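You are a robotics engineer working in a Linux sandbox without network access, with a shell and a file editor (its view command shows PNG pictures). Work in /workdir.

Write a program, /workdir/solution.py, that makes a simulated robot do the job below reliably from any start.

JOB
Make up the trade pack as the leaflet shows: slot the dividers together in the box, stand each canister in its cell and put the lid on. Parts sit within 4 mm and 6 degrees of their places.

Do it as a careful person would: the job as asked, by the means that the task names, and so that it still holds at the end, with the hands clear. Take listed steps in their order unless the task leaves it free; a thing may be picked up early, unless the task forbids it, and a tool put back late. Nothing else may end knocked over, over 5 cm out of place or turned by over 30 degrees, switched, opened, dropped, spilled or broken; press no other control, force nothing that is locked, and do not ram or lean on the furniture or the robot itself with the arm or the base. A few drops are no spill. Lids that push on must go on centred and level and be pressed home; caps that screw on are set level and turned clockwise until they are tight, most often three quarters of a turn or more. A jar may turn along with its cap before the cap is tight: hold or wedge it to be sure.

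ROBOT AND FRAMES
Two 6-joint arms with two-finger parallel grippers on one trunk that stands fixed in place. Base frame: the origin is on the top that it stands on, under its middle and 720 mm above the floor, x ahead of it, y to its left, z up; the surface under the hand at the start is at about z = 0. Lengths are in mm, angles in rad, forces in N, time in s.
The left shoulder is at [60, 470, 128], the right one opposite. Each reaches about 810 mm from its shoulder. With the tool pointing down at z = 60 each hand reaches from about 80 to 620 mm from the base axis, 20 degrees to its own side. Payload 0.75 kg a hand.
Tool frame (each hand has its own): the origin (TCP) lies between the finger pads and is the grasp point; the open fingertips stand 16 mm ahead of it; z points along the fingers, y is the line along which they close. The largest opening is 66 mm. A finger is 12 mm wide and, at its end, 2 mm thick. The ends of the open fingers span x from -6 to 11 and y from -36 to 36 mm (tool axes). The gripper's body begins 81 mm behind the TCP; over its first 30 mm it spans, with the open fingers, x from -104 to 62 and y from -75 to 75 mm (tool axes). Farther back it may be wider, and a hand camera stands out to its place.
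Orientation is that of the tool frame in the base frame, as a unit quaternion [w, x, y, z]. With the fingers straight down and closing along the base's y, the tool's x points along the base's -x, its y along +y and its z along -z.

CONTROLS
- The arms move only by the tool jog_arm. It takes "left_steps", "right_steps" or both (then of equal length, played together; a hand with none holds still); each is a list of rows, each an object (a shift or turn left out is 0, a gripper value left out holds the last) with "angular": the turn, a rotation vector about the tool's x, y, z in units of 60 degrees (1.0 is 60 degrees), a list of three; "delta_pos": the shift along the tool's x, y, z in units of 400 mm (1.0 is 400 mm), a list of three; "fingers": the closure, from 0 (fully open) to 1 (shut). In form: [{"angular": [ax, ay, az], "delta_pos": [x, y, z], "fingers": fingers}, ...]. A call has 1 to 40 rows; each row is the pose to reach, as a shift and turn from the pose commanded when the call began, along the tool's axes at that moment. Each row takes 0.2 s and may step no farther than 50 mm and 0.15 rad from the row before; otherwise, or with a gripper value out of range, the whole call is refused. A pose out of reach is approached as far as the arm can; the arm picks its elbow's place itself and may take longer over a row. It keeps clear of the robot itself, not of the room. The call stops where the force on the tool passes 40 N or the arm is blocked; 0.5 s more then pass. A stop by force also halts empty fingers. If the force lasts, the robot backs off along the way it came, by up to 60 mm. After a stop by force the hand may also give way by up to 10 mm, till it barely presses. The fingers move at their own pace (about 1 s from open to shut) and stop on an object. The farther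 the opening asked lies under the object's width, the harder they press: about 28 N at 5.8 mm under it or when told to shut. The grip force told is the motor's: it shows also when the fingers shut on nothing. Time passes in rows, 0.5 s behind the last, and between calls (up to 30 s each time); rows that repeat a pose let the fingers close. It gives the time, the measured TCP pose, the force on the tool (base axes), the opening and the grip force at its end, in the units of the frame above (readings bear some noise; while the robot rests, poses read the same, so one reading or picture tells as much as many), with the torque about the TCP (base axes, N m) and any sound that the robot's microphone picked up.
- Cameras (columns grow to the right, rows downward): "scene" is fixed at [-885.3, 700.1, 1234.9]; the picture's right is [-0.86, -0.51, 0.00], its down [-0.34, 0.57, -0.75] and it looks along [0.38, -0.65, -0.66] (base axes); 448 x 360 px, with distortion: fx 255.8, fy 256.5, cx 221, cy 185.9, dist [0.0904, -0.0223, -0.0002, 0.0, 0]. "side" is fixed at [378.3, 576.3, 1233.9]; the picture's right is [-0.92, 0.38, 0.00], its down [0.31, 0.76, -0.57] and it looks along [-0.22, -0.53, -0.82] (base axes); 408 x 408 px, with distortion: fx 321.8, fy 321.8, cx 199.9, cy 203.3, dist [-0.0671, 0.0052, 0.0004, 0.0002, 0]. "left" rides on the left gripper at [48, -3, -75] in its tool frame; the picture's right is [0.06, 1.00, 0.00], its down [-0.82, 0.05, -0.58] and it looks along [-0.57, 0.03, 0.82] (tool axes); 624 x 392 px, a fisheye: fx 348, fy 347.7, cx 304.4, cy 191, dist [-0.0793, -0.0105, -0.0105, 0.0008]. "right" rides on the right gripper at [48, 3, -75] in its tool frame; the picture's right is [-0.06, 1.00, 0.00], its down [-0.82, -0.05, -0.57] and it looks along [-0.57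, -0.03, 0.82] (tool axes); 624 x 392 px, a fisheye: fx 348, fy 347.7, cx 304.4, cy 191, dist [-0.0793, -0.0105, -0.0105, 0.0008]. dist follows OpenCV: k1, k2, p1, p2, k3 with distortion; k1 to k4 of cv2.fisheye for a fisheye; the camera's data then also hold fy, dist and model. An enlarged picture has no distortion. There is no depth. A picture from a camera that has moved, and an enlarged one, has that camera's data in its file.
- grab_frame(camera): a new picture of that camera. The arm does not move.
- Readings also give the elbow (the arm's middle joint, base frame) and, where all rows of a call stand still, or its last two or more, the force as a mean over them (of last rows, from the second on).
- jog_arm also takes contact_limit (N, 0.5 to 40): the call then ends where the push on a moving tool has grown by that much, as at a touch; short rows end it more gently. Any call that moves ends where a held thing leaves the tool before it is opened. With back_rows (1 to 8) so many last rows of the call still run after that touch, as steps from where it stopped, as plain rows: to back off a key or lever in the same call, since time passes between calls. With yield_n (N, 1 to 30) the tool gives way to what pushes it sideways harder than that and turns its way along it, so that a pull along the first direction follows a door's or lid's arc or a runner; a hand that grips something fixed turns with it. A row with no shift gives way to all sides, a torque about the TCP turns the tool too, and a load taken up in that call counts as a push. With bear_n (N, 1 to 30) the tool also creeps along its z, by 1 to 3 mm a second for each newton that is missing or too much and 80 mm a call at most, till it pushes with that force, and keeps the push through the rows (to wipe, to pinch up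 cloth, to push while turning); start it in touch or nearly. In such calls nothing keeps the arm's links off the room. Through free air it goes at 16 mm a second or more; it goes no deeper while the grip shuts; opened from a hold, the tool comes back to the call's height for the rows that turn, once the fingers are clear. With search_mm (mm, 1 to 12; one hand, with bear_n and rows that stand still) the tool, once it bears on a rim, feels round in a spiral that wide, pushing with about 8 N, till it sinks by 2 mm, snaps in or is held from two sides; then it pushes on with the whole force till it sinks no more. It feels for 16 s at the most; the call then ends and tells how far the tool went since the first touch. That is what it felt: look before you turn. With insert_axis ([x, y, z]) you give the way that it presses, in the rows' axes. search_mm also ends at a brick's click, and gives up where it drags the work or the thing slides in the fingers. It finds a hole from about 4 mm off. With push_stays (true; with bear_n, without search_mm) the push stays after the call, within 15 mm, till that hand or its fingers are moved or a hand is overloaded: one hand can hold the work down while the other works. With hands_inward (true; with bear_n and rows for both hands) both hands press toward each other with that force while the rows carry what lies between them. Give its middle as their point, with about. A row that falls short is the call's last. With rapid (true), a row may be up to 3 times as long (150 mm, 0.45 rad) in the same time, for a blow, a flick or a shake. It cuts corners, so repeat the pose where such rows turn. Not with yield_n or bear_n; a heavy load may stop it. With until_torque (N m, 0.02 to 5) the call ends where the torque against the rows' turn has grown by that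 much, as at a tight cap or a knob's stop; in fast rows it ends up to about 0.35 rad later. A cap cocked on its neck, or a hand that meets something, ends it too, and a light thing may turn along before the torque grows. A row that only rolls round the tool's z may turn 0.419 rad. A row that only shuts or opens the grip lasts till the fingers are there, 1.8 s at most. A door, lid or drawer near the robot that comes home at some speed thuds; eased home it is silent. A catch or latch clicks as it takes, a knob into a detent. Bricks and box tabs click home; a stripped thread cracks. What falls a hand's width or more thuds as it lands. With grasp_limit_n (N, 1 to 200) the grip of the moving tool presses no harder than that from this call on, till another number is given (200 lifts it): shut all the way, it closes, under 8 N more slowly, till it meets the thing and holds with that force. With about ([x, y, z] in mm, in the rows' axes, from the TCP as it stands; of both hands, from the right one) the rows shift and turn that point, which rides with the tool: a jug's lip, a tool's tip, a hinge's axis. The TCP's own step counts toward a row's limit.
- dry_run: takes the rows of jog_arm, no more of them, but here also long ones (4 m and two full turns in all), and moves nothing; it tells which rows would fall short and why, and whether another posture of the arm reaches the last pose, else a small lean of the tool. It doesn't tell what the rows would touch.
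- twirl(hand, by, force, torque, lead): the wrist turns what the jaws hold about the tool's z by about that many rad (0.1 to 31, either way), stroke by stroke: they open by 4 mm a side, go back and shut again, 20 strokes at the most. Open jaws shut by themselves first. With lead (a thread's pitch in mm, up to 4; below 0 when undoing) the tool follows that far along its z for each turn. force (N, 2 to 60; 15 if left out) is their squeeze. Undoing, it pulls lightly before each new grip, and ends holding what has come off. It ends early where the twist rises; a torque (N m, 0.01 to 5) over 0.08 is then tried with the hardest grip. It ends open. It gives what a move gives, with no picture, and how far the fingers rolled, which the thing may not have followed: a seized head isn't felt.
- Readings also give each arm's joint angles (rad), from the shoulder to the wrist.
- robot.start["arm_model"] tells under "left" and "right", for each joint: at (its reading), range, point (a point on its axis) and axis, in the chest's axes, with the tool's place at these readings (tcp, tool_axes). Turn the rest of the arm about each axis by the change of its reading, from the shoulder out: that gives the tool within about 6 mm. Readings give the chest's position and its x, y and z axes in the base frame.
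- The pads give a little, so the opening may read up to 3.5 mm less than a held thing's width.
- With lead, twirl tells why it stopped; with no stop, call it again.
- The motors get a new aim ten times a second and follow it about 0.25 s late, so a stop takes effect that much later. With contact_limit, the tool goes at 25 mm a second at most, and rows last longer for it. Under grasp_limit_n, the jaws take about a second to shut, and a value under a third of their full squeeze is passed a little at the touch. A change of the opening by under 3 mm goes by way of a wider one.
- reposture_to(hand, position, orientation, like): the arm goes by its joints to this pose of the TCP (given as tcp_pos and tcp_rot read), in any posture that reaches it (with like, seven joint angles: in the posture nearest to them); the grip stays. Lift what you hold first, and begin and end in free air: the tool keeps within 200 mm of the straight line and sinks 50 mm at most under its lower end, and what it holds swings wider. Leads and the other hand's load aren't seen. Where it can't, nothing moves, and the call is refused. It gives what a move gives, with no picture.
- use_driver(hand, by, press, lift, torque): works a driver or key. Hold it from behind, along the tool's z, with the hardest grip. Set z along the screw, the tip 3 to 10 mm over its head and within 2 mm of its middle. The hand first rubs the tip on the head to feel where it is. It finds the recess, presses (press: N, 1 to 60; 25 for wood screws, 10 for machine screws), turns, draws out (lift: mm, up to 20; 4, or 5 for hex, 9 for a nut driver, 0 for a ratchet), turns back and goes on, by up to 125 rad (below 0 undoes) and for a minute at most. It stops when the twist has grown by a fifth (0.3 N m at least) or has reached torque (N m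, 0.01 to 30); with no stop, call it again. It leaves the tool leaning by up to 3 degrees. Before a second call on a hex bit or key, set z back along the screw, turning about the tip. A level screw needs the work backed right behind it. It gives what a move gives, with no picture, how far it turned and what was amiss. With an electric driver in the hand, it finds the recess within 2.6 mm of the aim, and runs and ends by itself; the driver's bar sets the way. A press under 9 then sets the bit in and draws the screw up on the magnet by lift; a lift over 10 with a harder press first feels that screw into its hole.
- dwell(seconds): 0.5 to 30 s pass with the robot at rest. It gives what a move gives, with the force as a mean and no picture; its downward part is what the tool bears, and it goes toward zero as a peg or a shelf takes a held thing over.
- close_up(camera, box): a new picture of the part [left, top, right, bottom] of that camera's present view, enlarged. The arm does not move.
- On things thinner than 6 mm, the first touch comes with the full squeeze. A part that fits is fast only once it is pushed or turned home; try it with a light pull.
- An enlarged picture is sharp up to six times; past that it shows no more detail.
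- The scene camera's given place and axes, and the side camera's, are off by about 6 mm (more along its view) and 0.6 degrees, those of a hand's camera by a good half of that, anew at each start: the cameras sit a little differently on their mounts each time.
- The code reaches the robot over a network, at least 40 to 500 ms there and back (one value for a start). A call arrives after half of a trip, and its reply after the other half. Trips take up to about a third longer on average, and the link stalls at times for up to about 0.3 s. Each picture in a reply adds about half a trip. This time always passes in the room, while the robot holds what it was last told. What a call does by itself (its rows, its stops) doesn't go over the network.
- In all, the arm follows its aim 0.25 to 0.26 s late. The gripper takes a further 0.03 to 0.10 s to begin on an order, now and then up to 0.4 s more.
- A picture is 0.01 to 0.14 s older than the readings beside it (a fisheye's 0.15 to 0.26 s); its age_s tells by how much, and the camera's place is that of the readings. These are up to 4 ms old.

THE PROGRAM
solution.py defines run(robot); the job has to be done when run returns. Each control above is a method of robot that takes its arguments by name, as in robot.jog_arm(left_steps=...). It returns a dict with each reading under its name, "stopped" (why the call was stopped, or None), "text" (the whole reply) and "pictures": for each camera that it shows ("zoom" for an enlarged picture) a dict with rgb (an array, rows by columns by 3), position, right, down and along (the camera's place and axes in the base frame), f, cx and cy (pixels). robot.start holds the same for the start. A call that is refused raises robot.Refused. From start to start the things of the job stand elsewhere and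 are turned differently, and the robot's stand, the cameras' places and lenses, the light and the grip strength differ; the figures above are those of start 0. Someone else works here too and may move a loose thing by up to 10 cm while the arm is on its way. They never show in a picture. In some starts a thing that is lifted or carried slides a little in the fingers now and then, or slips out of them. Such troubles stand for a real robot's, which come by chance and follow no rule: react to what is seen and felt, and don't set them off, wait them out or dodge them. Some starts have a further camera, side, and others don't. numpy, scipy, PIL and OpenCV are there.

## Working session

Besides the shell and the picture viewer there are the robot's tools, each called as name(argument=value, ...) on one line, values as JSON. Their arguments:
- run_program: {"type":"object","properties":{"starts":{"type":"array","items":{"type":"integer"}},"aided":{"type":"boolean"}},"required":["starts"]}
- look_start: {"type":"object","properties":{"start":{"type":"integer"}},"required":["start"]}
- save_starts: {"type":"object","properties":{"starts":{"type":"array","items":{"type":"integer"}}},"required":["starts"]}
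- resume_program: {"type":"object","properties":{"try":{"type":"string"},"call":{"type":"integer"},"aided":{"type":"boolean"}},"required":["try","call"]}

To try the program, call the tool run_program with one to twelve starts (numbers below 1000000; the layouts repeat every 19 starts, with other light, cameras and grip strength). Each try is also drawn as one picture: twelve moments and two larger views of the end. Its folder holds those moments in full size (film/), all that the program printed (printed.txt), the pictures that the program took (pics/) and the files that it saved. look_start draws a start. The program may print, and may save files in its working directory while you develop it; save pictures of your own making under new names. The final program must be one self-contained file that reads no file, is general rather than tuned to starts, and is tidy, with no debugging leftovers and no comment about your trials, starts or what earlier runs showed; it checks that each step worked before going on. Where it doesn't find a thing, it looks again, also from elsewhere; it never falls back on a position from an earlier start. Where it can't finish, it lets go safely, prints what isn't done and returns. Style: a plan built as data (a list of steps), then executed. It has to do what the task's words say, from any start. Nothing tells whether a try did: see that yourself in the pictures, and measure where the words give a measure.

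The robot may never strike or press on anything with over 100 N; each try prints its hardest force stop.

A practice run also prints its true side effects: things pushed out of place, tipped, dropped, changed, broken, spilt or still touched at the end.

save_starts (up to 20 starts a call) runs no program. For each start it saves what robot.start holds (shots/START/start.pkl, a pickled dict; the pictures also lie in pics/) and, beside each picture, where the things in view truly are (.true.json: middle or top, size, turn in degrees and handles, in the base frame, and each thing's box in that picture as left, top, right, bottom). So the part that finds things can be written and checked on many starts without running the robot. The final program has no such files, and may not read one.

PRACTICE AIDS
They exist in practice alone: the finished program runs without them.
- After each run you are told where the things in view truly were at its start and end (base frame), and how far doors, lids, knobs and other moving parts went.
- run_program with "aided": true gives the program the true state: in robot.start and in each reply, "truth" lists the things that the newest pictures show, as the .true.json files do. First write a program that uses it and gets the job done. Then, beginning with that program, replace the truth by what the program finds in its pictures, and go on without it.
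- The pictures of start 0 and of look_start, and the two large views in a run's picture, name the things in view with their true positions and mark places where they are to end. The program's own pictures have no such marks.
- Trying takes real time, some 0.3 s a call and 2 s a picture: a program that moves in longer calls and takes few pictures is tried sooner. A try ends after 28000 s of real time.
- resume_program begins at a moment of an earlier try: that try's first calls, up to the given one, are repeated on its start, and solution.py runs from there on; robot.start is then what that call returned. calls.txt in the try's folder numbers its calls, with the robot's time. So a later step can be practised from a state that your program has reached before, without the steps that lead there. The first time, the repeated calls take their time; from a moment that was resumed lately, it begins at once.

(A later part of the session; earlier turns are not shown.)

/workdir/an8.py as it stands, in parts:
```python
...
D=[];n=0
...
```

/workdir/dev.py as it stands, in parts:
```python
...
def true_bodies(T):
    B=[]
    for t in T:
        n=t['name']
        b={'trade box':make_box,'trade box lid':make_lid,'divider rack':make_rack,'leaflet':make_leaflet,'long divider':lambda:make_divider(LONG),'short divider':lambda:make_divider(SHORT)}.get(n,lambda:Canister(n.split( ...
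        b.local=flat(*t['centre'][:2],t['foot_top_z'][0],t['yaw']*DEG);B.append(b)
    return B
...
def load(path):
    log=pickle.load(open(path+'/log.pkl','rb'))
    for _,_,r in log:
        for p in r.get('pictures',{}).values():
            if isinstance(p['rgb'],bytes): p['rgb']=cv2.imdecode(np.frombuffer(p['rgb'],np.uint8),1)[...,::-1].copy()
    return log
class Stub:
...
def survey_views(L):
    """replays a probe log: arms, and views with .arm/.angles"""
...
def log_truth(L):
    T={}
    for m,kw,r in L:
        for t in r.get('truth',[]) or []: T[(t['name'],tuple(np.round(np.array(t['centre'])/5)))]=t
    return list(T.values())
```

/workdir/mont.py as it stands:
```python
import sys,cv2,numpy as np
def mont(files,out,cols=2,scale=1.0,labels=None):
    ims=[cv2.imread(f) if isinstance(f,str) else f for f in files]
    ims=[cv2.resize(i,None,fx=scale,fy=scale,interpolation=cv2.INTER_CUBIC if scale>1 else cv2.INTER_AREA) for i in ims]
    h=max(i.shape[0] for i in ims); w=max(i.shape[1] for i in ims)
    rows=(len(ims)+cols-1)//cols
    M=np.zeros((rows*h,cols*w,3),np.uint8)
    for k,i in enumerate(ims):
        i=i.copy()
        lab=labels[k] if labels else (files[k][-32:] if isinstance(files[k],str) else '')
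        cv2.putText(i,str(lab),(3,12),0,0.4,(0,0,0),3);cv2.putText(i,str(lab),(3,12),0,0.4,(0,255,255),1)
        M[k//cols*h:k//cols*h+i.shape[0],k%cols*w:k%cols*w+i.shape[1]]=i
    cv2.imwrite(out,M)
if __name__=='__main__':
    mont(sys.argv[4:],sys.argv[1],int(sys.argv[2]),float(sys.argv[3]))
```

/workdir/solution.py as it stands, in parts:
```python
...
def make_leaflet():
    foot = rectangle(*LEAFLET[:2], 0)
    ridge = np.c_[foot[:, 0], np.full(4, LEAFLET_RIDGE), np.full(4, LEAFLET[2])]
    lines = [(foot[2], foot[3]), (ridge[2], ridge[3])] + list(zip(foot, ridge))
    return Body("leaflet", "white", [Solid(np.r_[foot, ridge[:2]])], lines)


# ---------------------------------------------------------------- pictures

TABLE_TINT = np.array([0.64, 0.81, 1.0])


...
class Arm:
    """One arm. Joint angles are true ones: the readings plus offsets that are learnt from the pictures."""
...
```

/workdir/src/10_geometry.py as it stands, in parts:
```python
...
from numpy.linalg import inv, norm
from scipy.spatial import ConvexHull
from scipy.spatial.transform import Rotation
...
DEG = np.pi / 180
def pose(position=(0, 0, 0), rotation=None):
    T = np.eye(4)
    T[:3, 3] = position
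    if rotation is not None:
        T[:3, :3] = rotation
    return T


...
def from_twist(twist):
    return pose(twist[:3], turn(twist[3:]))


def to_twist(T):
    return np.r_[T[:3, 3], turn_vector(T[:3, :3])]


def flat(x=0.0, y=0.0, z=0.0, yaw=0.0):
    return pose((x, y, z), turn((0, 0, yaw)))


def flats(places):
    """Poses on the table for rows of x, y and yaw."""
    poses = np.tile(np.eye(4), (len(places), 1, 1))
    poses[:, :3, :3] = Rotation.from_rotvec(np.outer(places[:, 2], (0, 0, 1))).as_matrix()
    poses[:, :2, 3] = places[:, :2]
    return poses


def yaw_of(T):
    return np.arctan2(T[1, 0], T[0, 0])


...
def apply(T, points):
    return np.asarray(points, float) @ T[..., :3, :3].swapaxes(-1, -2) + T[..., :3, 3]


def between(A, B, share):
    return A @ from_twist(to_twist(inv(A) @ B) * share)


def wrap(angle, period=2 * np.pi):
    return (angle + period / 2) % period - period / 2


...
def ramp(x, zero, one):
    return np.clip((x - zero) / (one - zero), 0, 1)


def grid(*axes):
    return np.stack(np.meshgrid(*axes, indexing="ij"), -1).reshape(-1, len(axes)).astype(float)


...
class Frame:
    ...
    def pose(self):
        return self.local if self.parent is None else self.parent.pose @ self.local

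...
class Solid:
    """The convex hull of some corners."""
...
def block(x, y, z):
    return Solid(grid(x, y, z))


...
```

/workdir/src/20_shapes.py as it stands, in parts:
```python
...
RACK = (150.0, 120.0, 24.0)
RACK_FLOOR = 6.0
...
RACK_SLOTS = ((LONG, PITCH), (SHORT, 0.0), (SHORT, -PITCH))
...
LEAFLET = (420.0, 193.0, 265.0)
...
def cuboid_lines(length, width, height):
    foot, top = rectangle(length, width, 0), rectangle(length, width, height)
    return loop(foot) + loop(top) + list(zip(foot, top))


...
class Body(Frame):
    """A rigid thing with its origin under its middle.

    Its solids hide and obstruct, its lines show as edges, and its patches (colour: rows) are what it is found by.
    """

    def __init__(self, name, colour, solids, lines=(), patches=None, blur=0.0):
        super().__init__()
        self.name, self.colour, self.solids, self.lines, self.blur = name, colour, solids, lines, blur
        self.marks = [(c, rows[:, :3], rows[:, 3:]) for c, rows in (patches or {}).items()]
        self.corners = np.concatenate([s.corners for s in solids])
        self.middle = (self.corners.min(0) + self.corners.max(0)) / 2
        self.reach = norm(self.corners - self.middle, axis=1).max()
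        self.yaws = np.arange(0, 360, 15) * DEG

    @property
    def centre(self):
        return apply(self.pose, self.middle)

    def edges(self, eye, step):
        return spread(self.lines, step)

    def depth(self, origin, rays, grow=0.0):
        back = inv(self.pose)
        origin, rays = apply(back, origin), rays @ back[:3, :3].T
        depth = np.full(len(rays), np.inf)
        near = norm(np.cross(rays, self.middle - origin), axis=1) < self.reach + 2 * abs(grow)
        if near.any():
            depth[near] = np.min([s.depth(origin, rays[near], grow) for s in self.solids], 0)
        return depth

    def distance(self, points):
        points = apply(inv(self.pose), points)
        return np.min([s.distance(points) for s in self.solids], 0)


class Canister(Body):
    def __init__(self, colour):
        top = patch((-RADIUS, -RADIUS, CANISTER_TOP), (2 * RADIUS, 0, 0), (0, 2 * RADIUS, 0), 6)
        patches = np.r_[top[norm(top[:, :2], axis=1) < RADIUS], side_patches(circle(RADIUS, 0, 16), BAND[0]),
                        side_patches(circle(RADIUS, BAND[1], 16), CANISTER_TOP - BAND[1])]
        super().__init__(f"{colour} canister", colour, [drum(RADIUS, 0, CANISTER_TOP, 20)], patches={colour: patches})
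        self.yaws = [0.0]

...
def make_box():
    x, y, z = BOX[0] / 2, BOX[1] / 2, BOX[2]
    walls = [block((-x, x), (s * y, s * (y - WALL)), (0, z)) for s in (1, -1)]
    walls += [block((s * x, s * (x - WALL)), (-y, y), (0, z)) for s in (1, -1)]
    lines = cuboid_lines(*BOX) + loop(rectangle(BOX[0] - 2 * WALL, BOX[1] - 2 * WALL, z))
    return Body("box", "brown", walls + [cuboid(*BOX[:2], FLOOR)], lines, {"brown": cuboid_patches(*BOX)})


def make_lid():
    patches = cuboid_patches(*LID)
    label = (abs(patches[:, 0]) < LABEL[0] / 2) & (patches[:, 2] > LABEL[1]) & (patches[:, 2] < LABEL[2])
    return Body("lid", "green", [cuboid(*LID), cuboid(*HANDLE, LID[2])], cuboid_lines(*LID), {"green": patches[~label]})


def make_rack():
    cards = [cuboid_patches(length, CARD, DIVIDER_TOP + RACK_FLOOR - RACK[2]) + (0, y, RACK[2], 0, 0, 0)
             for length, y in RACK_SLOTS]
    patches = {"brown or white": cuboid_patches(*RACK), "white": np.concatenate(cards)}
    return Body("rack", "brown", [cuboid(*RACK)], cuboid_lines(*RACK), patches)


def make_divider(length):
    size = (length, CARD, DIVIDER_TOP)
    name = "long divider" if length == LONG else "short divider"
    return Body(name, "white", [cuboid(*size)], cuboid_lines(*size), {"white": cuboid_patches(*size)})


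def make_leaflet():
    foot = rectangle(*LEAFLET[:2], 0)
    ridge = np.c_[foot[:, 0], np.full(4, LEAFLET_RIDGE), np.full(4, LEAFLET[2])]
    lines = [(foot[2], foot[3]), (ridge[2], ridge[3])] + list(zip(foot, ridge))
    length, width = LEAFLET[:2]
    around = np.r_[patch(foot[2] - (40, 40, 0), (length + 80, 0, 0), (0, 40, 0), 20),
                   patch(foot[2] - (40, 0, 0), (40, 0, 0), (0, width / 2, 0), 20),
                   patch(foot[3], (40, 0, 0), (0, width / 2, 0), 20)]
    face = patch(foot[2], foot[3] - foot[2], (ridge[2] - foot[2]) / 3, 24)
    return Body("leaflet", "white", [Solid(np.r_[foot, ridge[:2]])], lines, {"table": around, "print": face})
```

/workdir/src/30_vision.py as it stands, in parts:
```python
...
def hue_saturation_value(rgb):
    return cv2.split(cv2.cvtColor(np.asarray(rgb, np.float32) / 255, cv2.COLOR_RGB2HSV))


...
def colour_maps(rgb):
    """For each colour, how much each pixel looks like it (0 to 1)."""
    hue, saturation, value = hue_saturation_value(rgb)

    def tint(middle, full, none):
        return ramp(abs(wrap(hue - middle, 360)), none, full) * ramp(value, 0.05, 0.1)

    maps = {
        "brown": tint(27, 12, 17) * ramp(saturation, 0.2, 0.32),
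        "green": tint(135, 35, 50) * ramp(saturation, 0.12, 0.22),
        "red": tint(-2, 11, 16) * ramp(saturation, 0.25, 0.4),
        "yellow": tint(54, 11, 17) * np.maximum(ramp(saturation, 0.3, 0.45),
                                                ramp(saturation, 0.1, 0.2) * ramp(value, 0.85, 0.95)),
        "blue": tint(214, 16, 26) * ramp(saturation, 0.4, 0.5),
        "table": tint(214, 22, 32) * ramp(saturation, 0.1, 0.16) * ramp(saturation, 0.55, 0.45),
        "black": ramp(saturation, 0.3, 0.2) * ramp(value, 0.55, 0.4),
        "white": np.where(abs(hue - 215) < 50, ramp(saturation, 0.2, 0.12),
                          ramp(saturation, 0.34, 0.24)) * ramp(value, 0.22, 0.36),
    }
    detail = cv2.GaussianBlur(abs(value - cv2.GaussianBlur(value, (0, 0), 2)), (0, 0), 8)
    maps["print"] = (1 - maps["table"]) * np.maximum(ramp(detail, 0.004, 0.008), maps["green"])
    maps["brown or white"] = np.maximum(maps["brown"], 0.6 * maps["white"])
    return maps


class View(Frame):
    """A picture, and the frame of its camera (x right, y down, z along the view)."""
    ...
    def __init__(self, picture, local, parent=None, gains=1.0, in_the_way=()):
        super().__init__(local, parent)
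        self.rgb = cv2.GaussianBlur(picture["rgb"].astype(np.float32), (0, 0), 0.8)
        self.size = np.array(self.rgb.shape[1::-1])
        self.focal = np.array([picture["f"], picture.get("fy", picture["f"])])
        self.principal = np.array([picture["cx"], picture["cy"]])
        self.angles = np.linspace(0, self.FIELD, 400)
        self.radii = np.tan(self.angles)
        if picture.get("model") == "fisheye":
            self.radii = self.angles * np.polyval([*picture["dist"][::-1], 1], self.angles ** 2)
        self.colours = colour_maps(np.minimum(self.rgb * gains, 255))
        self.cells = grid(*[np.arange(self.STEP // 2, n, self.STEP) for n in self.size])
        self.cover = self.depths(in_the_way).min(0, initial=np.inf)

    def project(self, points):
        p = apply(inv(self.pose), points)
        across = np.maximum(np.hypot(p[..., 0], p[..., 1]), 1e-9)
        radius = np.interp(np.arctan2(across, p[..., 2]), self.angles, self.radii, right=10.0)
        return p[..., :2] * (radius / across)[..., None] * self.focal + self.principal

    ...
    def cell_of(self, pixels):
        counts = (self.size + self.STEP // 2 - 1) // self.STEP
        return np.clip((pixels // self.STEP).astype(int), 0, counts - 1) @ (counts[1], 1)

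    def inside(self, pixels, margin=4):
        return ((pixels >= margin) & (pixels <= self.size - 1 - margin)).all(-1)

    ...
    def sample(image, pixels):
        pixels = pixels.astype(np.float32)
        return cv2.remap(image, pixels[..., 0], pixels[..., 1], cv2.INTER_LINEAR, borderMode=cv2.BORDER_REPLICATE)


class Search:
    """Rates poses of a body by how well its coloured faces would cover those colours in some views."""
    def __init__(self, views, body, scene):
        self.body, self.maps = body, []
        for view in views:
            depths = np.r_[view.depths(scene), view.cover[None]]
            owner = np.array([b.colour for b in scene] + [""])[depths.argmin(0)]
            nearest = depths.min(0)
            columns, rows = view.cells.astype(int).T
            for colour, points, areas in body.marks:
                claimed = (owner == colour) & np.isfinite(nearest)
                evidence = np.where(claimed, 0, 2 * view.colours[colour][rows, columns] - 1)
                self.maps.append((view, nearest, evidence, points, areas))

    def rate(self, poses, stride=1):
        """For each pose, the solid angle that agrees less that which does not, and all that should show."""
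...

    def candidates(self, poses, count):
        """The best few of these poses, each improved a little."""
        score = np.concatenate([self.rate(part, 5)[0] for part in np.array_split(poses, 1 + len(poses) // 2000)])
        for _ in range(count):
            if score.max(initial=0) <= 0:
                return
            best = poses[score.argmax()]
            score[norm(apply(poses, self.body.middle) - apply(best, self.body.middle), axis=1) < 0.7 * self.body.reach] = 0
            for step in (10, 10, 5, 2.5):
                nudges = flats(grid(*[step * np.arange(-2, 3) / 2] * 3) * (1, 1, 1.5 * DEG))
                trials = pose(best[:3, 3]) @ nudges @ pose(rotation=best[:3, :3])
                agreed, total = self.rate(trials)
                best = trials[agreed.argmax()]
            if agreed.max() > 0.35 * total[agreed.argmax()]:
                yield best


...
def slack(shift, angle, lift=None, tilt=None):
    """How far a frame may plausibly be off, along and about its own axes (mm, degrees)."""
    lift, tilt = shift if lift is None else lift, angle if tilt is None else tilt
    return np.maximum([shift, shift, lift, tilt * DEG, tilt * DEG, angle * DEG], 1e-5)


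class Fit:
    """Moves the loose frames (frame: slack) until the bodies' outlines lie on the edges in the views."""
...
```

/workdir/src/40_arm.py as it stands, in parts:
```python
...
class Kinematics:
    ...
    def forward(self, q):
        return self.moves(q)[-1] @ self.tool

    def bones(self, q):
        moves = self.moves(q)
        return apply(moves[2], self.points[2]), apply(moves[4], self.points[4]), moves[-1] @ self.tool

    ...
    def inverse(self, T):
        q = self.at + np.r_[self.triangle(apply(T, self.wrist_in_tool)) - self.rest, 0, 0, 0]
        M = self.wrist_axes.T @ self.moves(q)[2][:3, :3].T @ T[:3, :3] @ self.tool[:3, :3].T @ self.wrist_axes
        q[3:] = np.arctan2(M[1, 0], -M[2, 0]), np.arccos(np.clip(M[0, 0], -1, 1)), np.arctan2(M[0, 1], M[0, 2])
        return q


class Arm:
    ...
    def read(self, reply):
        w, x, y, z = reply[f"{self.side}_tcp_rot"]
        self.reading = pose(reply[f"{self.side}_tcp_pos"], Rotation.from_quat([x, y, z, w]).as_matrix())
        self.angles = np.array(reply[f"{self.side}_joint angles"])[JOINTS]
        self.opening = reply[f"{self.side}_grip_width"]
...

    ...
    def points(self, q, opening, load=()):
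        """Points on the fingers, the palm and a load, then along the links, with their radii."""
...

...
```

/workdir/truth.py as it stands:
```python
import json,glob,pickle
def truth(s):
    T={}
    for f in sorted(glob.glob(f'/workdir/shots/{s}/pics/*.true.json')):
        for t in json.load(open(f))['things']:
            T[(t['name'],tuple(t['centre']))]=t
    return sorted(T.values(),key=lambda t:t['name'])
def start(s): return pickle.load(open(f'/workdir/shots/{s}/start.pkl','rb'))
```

View /workdir/v/a.png

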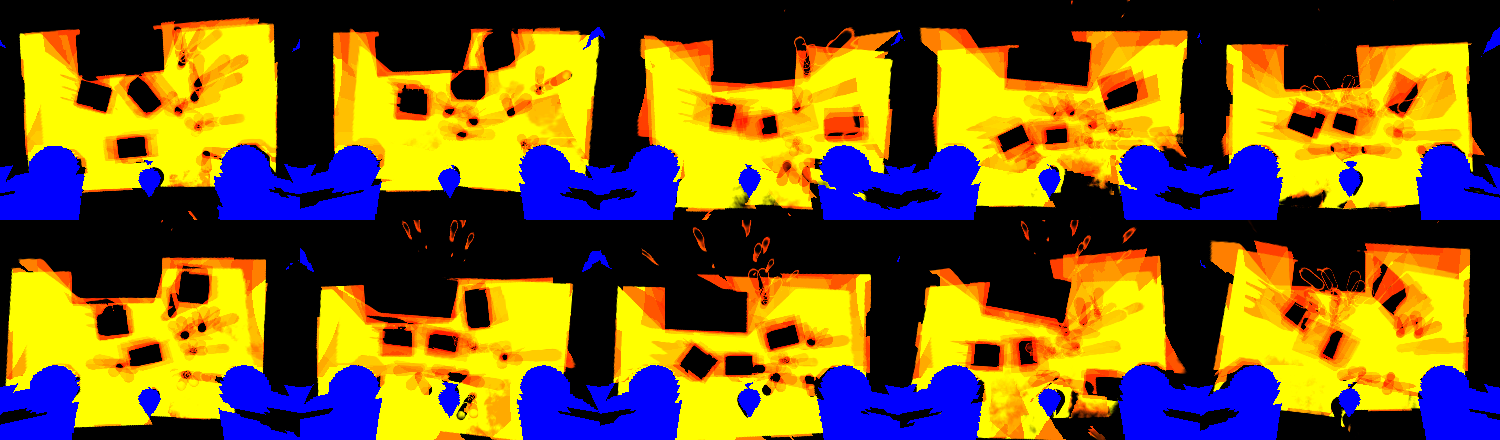

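```bash
cd /workdir && python3 - <<'E'
p='src/20_shapes.py';s=open(p).read()
a=s.index("    length, width = LEAFLET[:2]")
s=s[:a]+'''    return Body("leaflet", "white", [Solid(np.r_[foot, ridge[:2]])], lines)


def make_wall(x):
    """The wall behind the table, with the sill that stands out from it."""
    return Body("wall", "grey", [block((x, x + 200), (-900, 900), (0, 900)), block((x - 60, x), (-900, 900), (250, 320))])
'''
s=s.replace("        self.yaws = np.arange(0, 360, 15) * DEG\n","        self.period, self.riders = period, []\n")
s=s.replace("patches=None, blur=0.0):","patches=None, period=np.pi, blur=0.0):")
s=s.replace(''', patches={colour: patches})
        self.yaws = [0.0]''',''', (), {colour: patches}, 1e-3)''')
s=s.replace("cuboid_lines(*RACK), patches)",'''cuboid_lines(*RACK), patches, 2 * np.pi)
    for length, y in RACK_SLOTS:
        rack.take(make_divider(length), flat(0, y, RACK_FLOOR))
    return rack''').replace('    return Body("rack"','    rack = Body("rack"')
s=s.replace('''    def edges(self, eye, step):
        return spread''','''    @property
    def family(self):
        return [self, *self.riders]

    def take(self, rider, local):
        rider.parent, rider.local = self, local
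        self.riders.append(rider)

    def twin(self, T, like):
        """Of the poses in which the body looks as it does at T, the one turned most like another."""
        yaw = yaw_of(inv(T) @ like)
        return T @ flat(yaw=yaw - wrap(yaw, self.period))

    def edges(self, eye, step):
        return spread''')
s=s.replace("are what it is found by.\n","are what it is found by.\n    It looks the same again when turned by its period.\n")
open(p,'w').write(s)

p='src/30_vision.py';s=open(p).read()
a=s.index("    detail = ");b=s.index('    maps["brown or white"]');s=s[:a]+s[b:]
s=s.replace("        self.body, self.maps = body, []","        self.views, self.body, self.maps = views, body, []")
s=s.replace('''    def candidates(self, poses, count):
        """The best few of these poses, each improved a little."""
''','''    def agreement(self, T):
        score, total = self.rate(T[None])
        return score[0] / max(total[0], 1e-9)

    def candidates(self, spots, count, stance=np.eye(4)):
        """The best few poses of the body, lying in the given stance near any of some spots on the table."""
        middles = np.c_[spots, np.full(len(spots), apply(stance, self.body.middle)[2])]
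        likely = np.zeros(len(spots), bool)
        for view in self.views:
            pixels = view.project(middles)
            colour = cv2.blur(view.colours[self.body.colour], (31, 31))
            likely |= view.inside(pixels, -10) & (View.sample(colour, pixels[None])[0] > 0.15)
        if not likely.any():
            return
        poses = flats(np.array([(*spot, yaw) for spot in spots[likely]
                                for yaw in np.arange(0, self.body.period, 15 * DEG)])) @ stance
''')
s=s.replace('''            if agreed.max() > 0.35 * total[agreed.argmax()]:
                yield best''','''            if agreed.max() > 0.4 * total[agreed.argmax()]:
                yield best''')
open(p,'w').write(s)
E
cat > src/45_survey.py <<'E'


# ---------------------------------------------------------------- making sense of several views

TABLE_SPOTS = grid(np.arange(-140, 800, 14), np.arange(-620, 620, 14))


class Ground:
    """A map of where bare table has been seen."""

    STEP, CORNER, SHAPE = 5, np.array([-300, -800]), (280, 320)

    def __init__(self, views):
        cells = grid(*map(np.arange, self.SHAPE), [0]).reshape(*self.SHAPE, 3) * self.STEP + (*self.CORNER, 0)
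        self.bare = np.zeros(self.SHAPE, np.float32)
        for view in views:
            pixels = view.project(cells)
            shown = view.inside(pixels) & np.isinf(view.cover[view.cell_of(pixels)])
            bare = cv2.morphologyEx(View.sample(view.colours["table"], pixels) * shown, cv2.MORPH_OPEN, np.ones((3, 3)))
            self.bare = np.maximum(self.bare, bare)

    def at(self, points):
        cells = np.clip(np.round((points[..., :2] - self.CORNER) / self.STEP).astype(int), 0, np.array(self.SHAPE) - 1)
        return self.bare[cells[..., 0], cells[..., 1]]

    def far_edge(self):
        rows = np.nonzero(self.bare.sum(1) * self.STEP > 300)[0]
        return self.CORNER[0] + self.STEP * rows.max(initial=0)

    def notch(self, length, width):
        """The pose of the rectangle, facing the robot, that hides the table and has table in front and on both sides."""
        across, deep = np.linspace(-length / 2 + 8, length / 2 - 8, 15), np.linspace(-width / 2 + 8, width / 2 - 30, 6)
        strips = [grid(across, -width / 2 - np.array([8, 25]), [0])]
        strips += [grid(side * (length / 2 + np.array([8, 25])), deep, [0]) for side in (1, -1)]
        places = grid(np.arange(300, 900, 20), np.arange(-440, 441, 20), np.arange(-126, -53, 6) * DEG)
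        for _ in range(2):
            poses = flats(places)[:, None]
            score = sum(self.at(apply(poses, s[:, None])).mean((1, 2)) for s in strips)
            best = places[np.argmax(score - 5 * self.at(apply(poses, grid(across, deep, [0])[:, None])).mean((1, 2)))]
            places = best + grid(*[np.arange(-5, 6)] * 3) * (4, 4, DEG)
        return flats(best[None])[0]


class Sighting:
    """Where a hand's camera saw a body, and how surely."""

    def __init__(self, view, body, scene, give):
        before = body.local
        fit = Fit([view], body.family, scene, {body: give}, span=14)
        self.view, self.body, self.pose = view, body, body.pose
        self.seen = inv(view.pose) @ body.pose
        self.support, self.count = fit.support()
        self.root = np.linalg.cholesky(inv(4 * inv(fit.information) + np.diag(slack(1.0, 0.2) ** 2))).T
        body.local = before

    def error(self, camera, T):
        return self.root @ to_twist(inv(camera @ self.seen) @ self.body.twin(T, self.pose))


def calibrate(arms, views, sightings):
    """Finds the joints' offsets and the bodies' places that make the sightings agree."""
    bodies = list(dict.fromkeys(s.body for s in sightings))

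    def errors(x):
        for arm, offsets in zip(arms, x[:12].reshape(2, 6)):
            arm.offsets = offsets
        for view in views:
            view.local = view.arm.kinematics.forward(view.joints + view.arm.offsets) @ view.arm.camera.local
        for body, T in zip(bodies, flats(x[12:].reshape(-1, 3))):
            body.local = T
        misses = [s.error(s.view.pose, s.body.pose) for s in sightings]
        return np.concatenate([x[:12] / (2 * DEG), *(m * np.sqrt(np.log1p(m @ m / scale) * scale / (m @ m)) for m in misses)])

    x = np.concatenate([*(arm.offsets for arm in arms), *((*b.pose[:2, 3], yaw_of(b.pose)) for b in bodies)])
    for scale in (400, 10):
        x = least_squares(errors, x, x_scale=np.r_[np.full(12, 0.003), np.tile((1, 1, 0.01), len(bodies))], max_nfev=12).x
    errors(x)


def find(body, views, scene, spots=TABLE_SPOTS, stance=np.eye(4)):
    """Sets a body where the views show it on the table; tells whether they do."""
    before, search = body.local, Search(views, body, scene)
    for body.local in search.candidates(spots, 4, stance):
        fit = Fit(views, body.family, scene + body.family, {body: slack(15, 6, 3, 1)}, span=14)
        support, count = fit.support()
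        if support > 0.5 and count > 15 and search.agreement(body.pose) > 0.5:
            return True
    body.local = before
    return False


def landmarks(views, scene):
    """Sightings of the box, the lid and the rack, found view by view, as the views do not agree yet."""
    sightings = []
    for body in (make_box(), make_lid(), make_rack()):
        seen = []
        for view in views:
            search = Search([view], body, scene)
            for body.local in search.candidates(TABLE_SPOTS, 2):
                sighting = Sighting(view, body, scene + body.family, slack(20, 5))
                if sighting.support > 0.72 and sighting.count > 20 and search.agreement(sighting.pose) > 0.7:
                    seen.append(sighting)
                    break
        groups = [[s for s in seen if norm(s.pose[:3, 3] - other.pose[:3, 3]) < 90] for other in seen]
        if groups:
            group = max(groups, key=lambda g: sum((s.support - 0.7) * np.sqrt(s.count) for s in g))
            body.local = max(group, key=lambda s: s.count).pose
            sightings += group
    return sightings
E
sed -i 's/^from scipy.spatial import ConvexHull/from scipy.optimize import least_squares\nfrom scipy.spatial import ConvexHull/' src/10_geometry.py
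python3 - <<'E'
p='/workdir/src/10_geometry.py';s=open(p).read()
s=s.replace('''def between''','''def apply_each(poses, points):
    return points @ poses[:, :3, :3].swapaxes(1, 2) + poses[:, None, :3, 3]


def between''')
open(p,'w').write(s)
p='/workdir/src/45_survey.py';s=open(p).read()
s=s.replace("flats(places)[:, None]","flats(places)").replace("apply(poses, s[:, None])).mean((1, 2))","apply_each(poses, s)).mean(1)").replace("apply(poses, grid(across, deep, [0])[:, None])).mean((1, 2))","apply_each(poses, grid(across, deep, [0]))).mean(1)")
open(p,'w').write(s)
E
cat > t3.py <<'E'
from dev import *
import dev
for s in sys.argv[1:]:
    L=load(glob.glob(f'runs/*_start{s}')[0]);arms,V=survey_views(L);arms=list(arms.values());t=time.time()
    TB=true_bodies(log_truth(L))
    lf=make_leaflet();lf.local=Ground(V).notch(*LEAFLET[:2])
    S=landmarks(V,[lf]);t1=time.time();calibrate(arms,V,S);t2=time.time()
    print(s,' '.join(f'{x.body.name[0]}{V.index(x.view)}:{norm(x.error(x.view.pose,x.body.pose)):.0f}' for x in S));o1=np.r_[arms[0].offsets,arms[1].offsets]
    G=Ground(V);lf.local=G.notch(*LEAFLET[:2]);scene=[lf]
    for b in [make_lid(),make_box(),make_rack()]+[Canister(c) for c in ('red','blue','yellow') for _ in (0,1)]:
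        if find(b,V,scene): scene.append(b)
        else: print('  MISSING',b.name)
    t3=time.time()
    S=[x for v in V for b in scene[1:] if (x:=Sighting(v,b,scene,slack(10,3))).support>.72 and x.count>12];t4=time.time()
    calibrate(arms,V,S);E=[norm(x.error(x.view.pose,x.body.pose)) for x in S];o2=np.r_[arms[0].offsets,arms[1].offsets]
    print('  t',np.diff([t,t1,t2,t3,t4,time.time()]).round(1),len(S),np.percentile(E,[50,90,100]).round(1),'wall',G.far_edge(),'off',(o2/DEG).round(1),'chg',round(abs(o2-o1).max()/DEG,1))
    out=[]
    for b in scene:
        c=[t for t in TB if t.name==b.name]
        if c:
            c=min(c,key=lambda t:norm(t.centre-b.centre));d=(b.centre-c.centre)[:2];out.append(f'{b.name[:3]} {d[0]:.0f},{d[1]:.0f}'+(f'/{wrap(yaw_of(b.pose)-yaw_of(c.pose),b.period)/DEG:.1f}' if b.period>1 else ''))
    print('  ',' | '.join(out))
E
export OMP_NUM_THREADS=1 OPENBLAS_NUM_THREADS=1; python3 t3.py 95 96 97 98 99 > /tmp/a 2>&1 & python3 t3.py 100 101 102 103 104 > /tmp/b 2>&1; wait; cat /tmp/a /tmp/b
```

```text
95 b0:77 b1:1 b2:1 b3:1 b4:1 b5:1 b8:1 b9:1 b10:2 l5:4 l6:3 l9:1 l10:1 l11:81 r3:1 r10:1
  t [ 6.6  1.  15.   0.8  5.4] 61 [ 1.3  1.9 10.3] wall 755 off [-0.4  0.1 -0.7 -0.6  1.3 -3.3 -0.8 -0.1 -0.3  2.  -0.3  1.1] chg 0.6
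   lea 10,-2/-0.0 | lid 3,3/0.5 | box 2,2/0.3 | rac 1,4/0.7 | red 3,2 | red 4,2 | blu 3,1 | blu 4,4 | yel 3,1 | yel 4,2
96 b3:1 b4:1 b7:1 b8:2 b9:1 b10:33 r2:1 r4:1 r9:1 r11:3
  MISSING yellow canister
  t [ 7.2  0.7 14.8  0.9  3.7] 49 [1.1 1.8 8.4] wall 755 off [-0.6 -0.4  0.3 -0.4  0.2 -0.6  0.   0.8 -1.4  1.1 -0.9 -3.9] chg 0.6
   lea 5,11/0.0 | lid 8,6/0.8 | box 5,5/1.3 | rac 2,5/1.0 | red 4,4 | red 8,4 | blu 7,2 | blu 9,4 | yel 4,5
97 b2:98 b3:1 b4:2 b6:2 b8:1 b9:1 b10:1 b11:2 l6:1 l7:1 l8:1 l11:2 r1:399 r2:1 r3:1 r4:1 r5:2
  t [10.1  1.5 20.5  0.7  3.4] 48 [1.1 1.7 2.8] wall 640 off [-0.2  0.1 -0.2 -2.   3.2 -3.6 -0.   0.1 -0.4  0.   1.5 -3.7] chg 0.6
   lea -5,4/1.0 | lid -3,0/-0.2 | box -4,1/0.5 | rac -6,2/0.8 | red -4,0 | red -4,0 | blu -4,0 | blu -1,2 | yel -3,1 | yel -2,1
98 b2:4 b3:1 b4:1 b5:1 b10:1 l4:1 l6:1 l7:6 l8:0 l9:1 l10:1 r0:447 r1:621 r2:535 r4:0 r5:547
  t [ 6.4  0.8 18.   1.1  4.9] 60 [1.1 2.  9.5] wall 690 off [ 1.1  0.3 -0.5 -3.   0.3 -1.1 -1.2  0.1 -0.5  2.2  1.9 -1. ] chg 0.9
   lea -3,1/-1.0 | lid -4,-0/-0.3 | box -2,2/-0.3 | rac -0,2/-179.9 | red -1,1 | red -4,3 | blu -4,3 | blu -4,1 | yel -1,1 | yel -3,1
99 b2:1 b3:1 b4:1 b5:2 b6:2 b8:1 b9:1 b10:1 b11:2 l7:2 l8:6 l9:1 l10:1 r1:1 r5:1
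  MISSING yellow canister
  t [ 6.9  0.9 17.3  0.9  5.7] 57 [1.1 1.9 4.2] wall 640 off [-0.4  0.5 -0.8  0.2  2.7  1.  -0.2  0.1 -0.2  1.2  1.3  3.7] chg 0.5
   lea -1,4/-2.0 | lid -4,1/0.4 | box -4,1/0.2 | rac -5,1/-179.5 | red -4,-0 | red -4,-1 | blu -4,1 | blu -3,0 | yel -4,0
100 b2:1 b3:1 b4:2 b5:1 b8:1 b9:1 b10:1 b11:96 l6:1 l8:0 r1:1 r2:1 r4:1 r9:1
  t [ 7.7  0.7 14.7  1.2  4.1] 57 [1.1 1.7 3. ] wall 695 off [ 0.7  0.4 -0.6 -1.3 -1.8 -1.5 -0.9 -0.2 -0.3  1.1  0.1 -1.2] chg 0.4
   lea 10,-8/-1.0 | lid 73,219/-84.9 | box 4,-0/-0.7 | rac 6,-1/-0.1 | red 5,-0 | red 3,-3 | blu 2,-0 | blu 2,-0 | yel 3,-1 | yel 4,-2
101 b0:1 b2:1 b3:1 b4:1 b5:2 b8:2 b9:2 b11:2 l3:1 l7:2 l8:1 l9:1 r0:469 r1:1 r2:499 r4:584 r5:412
  MISSING yellow canister
  t [ 8.4  0.8 21.6  1.1  5.1] 58 [ 1.1  1.9 12.3] wall 600 off [ 0.1  0.6 -1.  -2.   0.7 -1.1 -0.5  0.3 -1.1  1.1 -0.5 -4.8] chg 0.4
   lea 9,10/1.0 | lid 7,3/0.5 | box 5,2/0.7 | rac 3,3/0.8 | red 6,2 | red 5,1 | blu 6,2 | blu 6,1 | yel 6,2
102 b2:2 b3:1 b4:2 b8:6 b9:1 l4:1 l5:5 l6:1 l7:1 l8:0 l10:1 l11:1 r0:1 r1:1 r4:1 r5:2
  t [ 8.4  1.  22.6  0.7  5.1] 61 [ 1.1  2.  12.6] wall 595 off [ 1.1 -0.1 -0.6 -0.4 -1.9  0.1 -1.4  0.5 -0.6  0.4  2.5  0.2] chg 0.8
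   lea 9,-3/1.0 | lid -0,-4/-0.5 | box 3,-1/-0.7 | rac 6,-2/-0.6 | red -0,-0 | red 1,-1 | blu -1,-2 | blu 1,-6 | yel -3,-3 | yel -2,-0
103 b0:4 b1:4 b2:1 b3:1 b4:1 b5:7 b9:166 l3:1 l4:1 l7:1 l10:2 l11:1 r0:509 r1:2 r2:446 r4:426 r5:1 r10:5
  t [ 8.1  0.8 20.9  1.6  7.1] 60 [ 1.4  2.6 16.4] wall 705 off [ 1.7  1.3 -1.4 -6.4 -2.1 -1.  -1.3  0.2 -0.7  1.4 -0.5  2.4] chg 0.7
   lea 17,8/0.0 | lid 9,2/-0.4 | box 11,3/0.1 | rac 11,3/-0.2 | red 9,1 | red 9,2 | blu 10,2 | blu 12,-0 | yel 10,1 | yel 11,1
104 b0:2 b1:135 b2:3 b3:1 b4:1 b5:2 b8:2 b9:1 b10:3 b11:2 l4:1 l6:1 l7:1 l8:1 l10:2 r2:2 r9:2
  MISSING yellow canister
  MISSING yellow canister
  t [ 7.8  1.1 13.9  0.8  3.2] 47 [1.2 2.  3.1] wall 750 off [ 0.5  0.4 -0.6 -0.1 -0.9  7.9 -0.4  0.2 -0.6 -1.1  2.1 -0.9] chg 1.0
   lea 9,-5/-1.0 | lid 1,-5/-0.3 | box 3,-2/-0.3 | rac 4,-2/-1.0 | red 0,-4 | red -1,-4 | blu 3,-3 | blu 3,-3
```

```bash
cd /workdir && python3 - <<'E'
p='/workdir/src/45_survey.py';s=open(p).read()
s=s.replace("x[:12] / (2 * DEG)","x[:12] / np.tile(OFFSET_SPREAD, 2)")
s=s.replace("TABLE_SPOTS = ","OFFSET_SPREAD = np.array([0.5, 0.5, 0.7, 2.5, 2.5, 3.0]) * DEG\nTABLE_SPOTS = ",1)
open(p,'w').write(s)
p='/workdir/src/20_shapes.py';s=open(p).read()
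s=s.replace("patches, 2 * np.pi)","patches)")
open(p,'w').write(s)
E
cat > t5.py <<'E'
from dev import *
out=[];ims=[]
for s in range(95,105):
    L=load(glob.glob(f'runs/*_start{s}')[0]);arms,V=survey_views(L);arms=list(arms.values())
    TB=true_bodies(log_truth(L))
    lf=make_leaflet();lf.local=Ground(V).notch(*LEAFLET[:2])
    S=landmarks(V,[lf]);calibrate(arms,V,S)
    bx=[b for b in TB if b.name=='box'][0];d=S[0].body.centre-bx.centre;print(s,d)
    for b in TB: b.local=pose(d)@b.local
    for k,v in enumerate(V):
        for b in TB:
            if 'canister' in b.name and k in (7,8,9,10,11):
                px=v.project(b.centre)
                if v.inside(px,30) and np.isinf(v.cover[v.cell_of(px)]):
                    c=cv2.getRectSubPix(v.rgb,(96,96),tuple(px));out.append((s,k,b.colour,c,v.arm.gains))
pickle.dump(out,open('crops.pkl','wb'))
E
python3 t5.py; cat > t6.py <<'E'
from dev import *
C=pickle.load(open('crops.pkl','rb'));ims=[];lab=[]
for col,n in (('yellow',32),('blue',16),('red',8)):
    c=[x for x in C if x[2]==col];c.sort(key=lambda x:-x[3][30:66,30:66].min(2).mean())
    for s,k,_,im,g in c[:n]:
        m=colour_maps(np.minimum(im*g,255))[col];ims.append(np.hstack([im[...,::-1],np.dstack([m*255]*3)]).astype(np.uint8));lab.append(f'{s}/{k}')
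mont(ims,'v/a.png',8,1,lab)
E
python3 t6.py
```

```text
95 [0.52 1.18 0.  ]
96 [3.14 5.06 0.  ]
97 [-3.55  0.52  0.  ]
98 [-2.91  1.81 -0.  ]
99 [-4.11  0.29  0.  ]
100 [ 2.84 -0.6   0.  ]
101 [3.85 2.3  0.  ]
102 [1.69 0.23 0.  ]
103 [9.17 7.83 0.  ]
104 [ 3.38 -0.71  0.  ]
```

View /workdir/v/a.png

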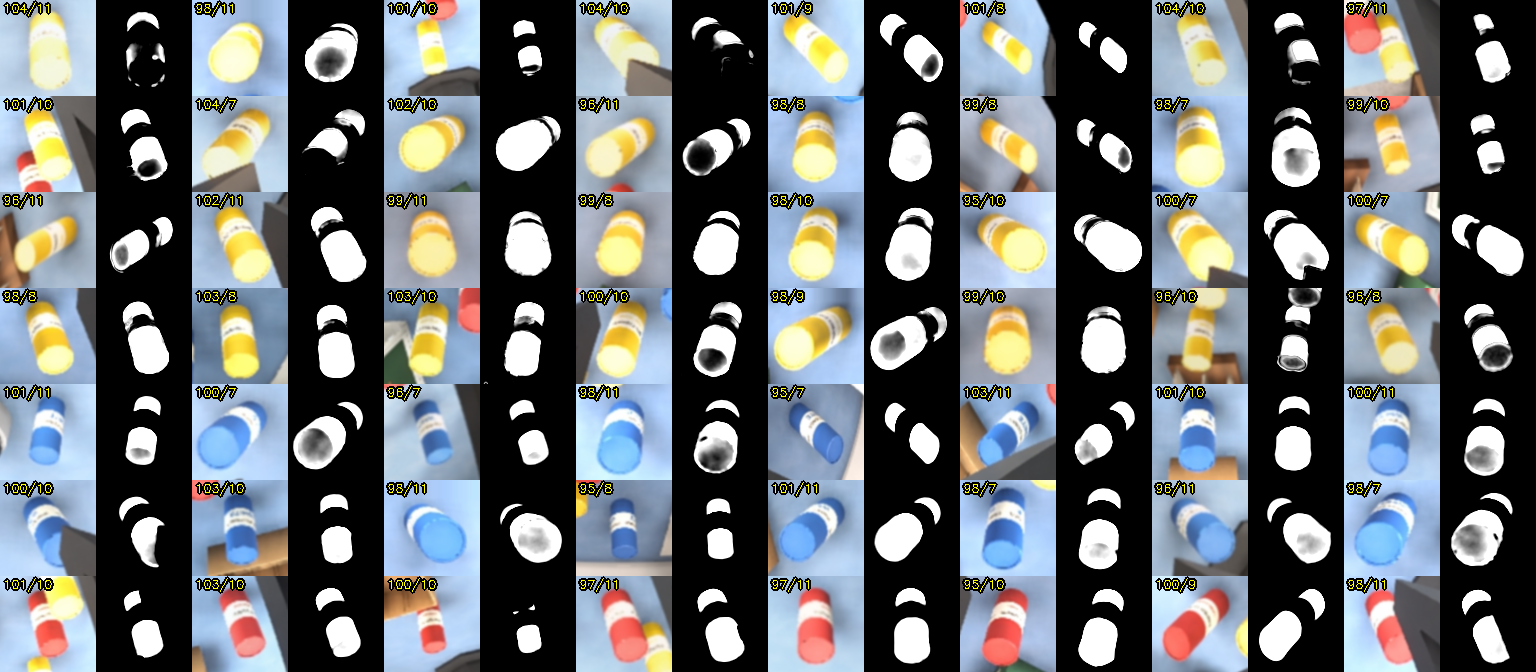

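```bash
cd /workdir && cat > t6.py <<'E'
from dev import *
C=pickle.load(open('crops.pkl','rb'))
for s,k,col,im,g in C:
    if col=='yellow' and (s,k) in ((104,11),(104,10),(96,11),(101,10),(100,10),(98,11),(99,8),(96,8)):
        x=im.reshape(-1,3);w=x[:,1]>x[:,1].max()-8;y=x[w];top=np.median(y[y[:,2]<np.percentile(y[:,2],70)],0);wh=x[x.sum(1).argmax()]
        print(s,k,g,top.round(),np.ravel(hue_saturation_value(np.minimum(top*g,255)[None,None])),'white',wh.round(),np.ravel(hue_saturation_value(np.minimum(wh*g,255)[None,None])))
E
python3 t6.py
```

```text
96 8 [1.   1.04 1.12] [239. 232. 184.] [66.09  0.15  0.95] white [240. 221. 205.] [10.63  0.05  0.94]
96 11 [1.   1.04 1.12] [251. 244. 194.] [66.23  0.15  1.  ] white [252. 246. 243.] [180.     0.01   1.  ]
96 11 [1.   1.04 1.12] [251. 245. 189.] [64.99  0.17  1.  ] white [252. 246. 240.] [180.     0.01   1.  ]
98 11 [1.05 1.03 1.  ] [255. 255. 196.] [60.    0.23  1.  ] white [255. 255. 244.] [60.    0.04  1.  ]
99 8 [1.   1.1  1.18] [255. 253. 181.] [60.16  0.16  1.  ] white [254. 251. 240.] [180.     0.01   1.  ]
99 8 [1.   1.1  1.18] [255. 255. 157.] [60.13  0.27  1.  ] white [255. 253. 229.] [179.98   0.     1.  ]
100 10 [1.   1.01 1.03] [255. 255. 201.] [60.33  0.19  1.  ] white [253. 253. 238.] [73.05  0.04  1.  ]
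101 10 [1.   1.   1.02] [254. 254. 166.] [60.42  0.34  1.  ] white [255. 255. 255.] [179.97   0.     1.  ]
101 10 [1.   1.   1.02] [255. 254. 188.] [60.4   0.25  1.  ] white [255. 255. 254.] [179.99   0.     1.  ]
104 10 [1.   1.03 1.07] [239. 241. 198.] [73.42  0.14  0.97] white [240. 242. 244.] [205.74   0.06   1.  ]
104 10 [1.   1.03 1.07] [232. 234. 197.] [75.28  0.12  0.94] white [234. 236. 236.] [213.07   0.07   0.99]
104 11 [1.   1.03 1.07] [246. 248. 202.] [72.82  0.15  1.  ] white [248. 249. 252.] [180.     0.03   1.  ]
```

```bash
cd /workdir && python3 - <<'E'
p='/workdir/src/30_vision.py';s=open(p).read()
s=s.replace("colour_maps(np.minimum(self.rgb * gains, 255))","colour_maps(self.rgb * (1 + (gains - 1) * ramp(self.rgb.max(2, keepdims=True), 240, 180)))")
s=s.replace('''"blue": tint(214, 16, 26) * ramp(saturation, 0.4, 0.5),''','''"blue": tint(212, 16, 26) * ramp(saturation + 0.12 * ramp(value, 0.7, 1), 0.43, 0.53),''')
open(p,'w').write(s)
E
cat > t1.py <<'E'
from dev import *
X=[];Y=[]
for s in range(95,105):
    L=load(f'runs/008_start{s}')
    for side in ('left','right'):
        a=Arm(Stub(L[0][2]),side);C0=a.command.copy();M=np.eye(4);D=[];K=a.kinematics
        for m,kw,r in L:
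            if m=='jog_arm' and side+'_steps' in kw:
                row=kw[side+'_steps'][-1];M=M@from_twist(np.r_[np.array(row['delta_pos'])*400,np.array(row['angular'])*60*DEG]);q0=a.angles;a.read(r);D.append((M,a.angles,a.angles-q0))
        for M,q,dq in D:
            e,w,_=K.bones(q);X.append(np.r_[dq,norm(w[:2]-K.shoulder[:2]),norm(w[:2]-e[:2])]);Y.append(q-K.inverse(C0@M))
X=np.array(X);Y=np.array(Y)*1e3
for j in range(6):
    A=np.c_[np.ones(len(X)),np.sign(X[:,j]),X[:,6]/100-3,X[:,7]/100-2];c=np.linalg.lstsq(A,Y[:,j],rcond=None)[0];print(j,c,Y[:,j].std().round(1),(Y[:,j]-A@c).std().round(1))
print((Y[:,0]*np.sign(X[:,0])).reshape(20,8)[:8].round())
E
python3 t1.py; sed -n 1,12p an8.py | cut -c1-200
```

```text
0 [-53.45  -1.12  -0.81  55.83] 5.6 4.6
1 [-22.01  -7.86   3.56  28.68] 6.2 3.8
2 [12.99 -5.96  0.37 -6.46] 6.9 3.7
3 [ 12.87  -0.12  -1.7  -14.58] 3.5 2.6
4 [-5.01 -1.96  1.51  3.98] 4.5 3.0
5 [-13.59  -4.46   1.06  13.31] 7.0 4.7
[[ 12. -10.  -3.  -2.  -3.  -1.  -0.   3.]
 [ -4. -17.   3.   3.   2.   7.  -5.  12.]
 [  4. -11.  -2.  -1.  -1.  -4.  -1.   4.]
 [ -6.   8.  -2.  -1.   1.   3.  -1.  -2.]
 [ -3.  -1.  -1.   3.   1.  -2.  -3.  -8.]
 [ -3.  -1.  -3.  -0.   0.  -2.  -7.  -2.]
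 [ -4. -13.  -1.  -1.  -2.  -4.  -3.  -8.]
 [  6. -14.  -1.  -1.  -4.  -8.  -5.   3.]]
from dev import *
from kin import Kin,J6,q2R
from scipy.optimize import least_squares
def nominal(st,h):
    k=Kin(st,h);return inv(pose(st[h+'_tcp_pos'],q2R(st[h+'_tcp_rot'])))@cam_pose(st['pictures'][h])
S=[start(s) for s in range(20)]
NM={}
for h in ('left','right'):
    a=np.array([nominal(st,h) for st in S]);NM[h]=pose(a[:,:3,3].mean(0),Rotation.from_matrix(a[:,:3,:3]).mean().as_matrix());print(np.round(NM[h],4).tolist(),a[:,:3,3].std(0))
D=[];n=0
for st in S:
    for h in ('left','right'): D.append((View(st['pictures'][h],NM[h]),NM[h],n,66.));n+=1
```

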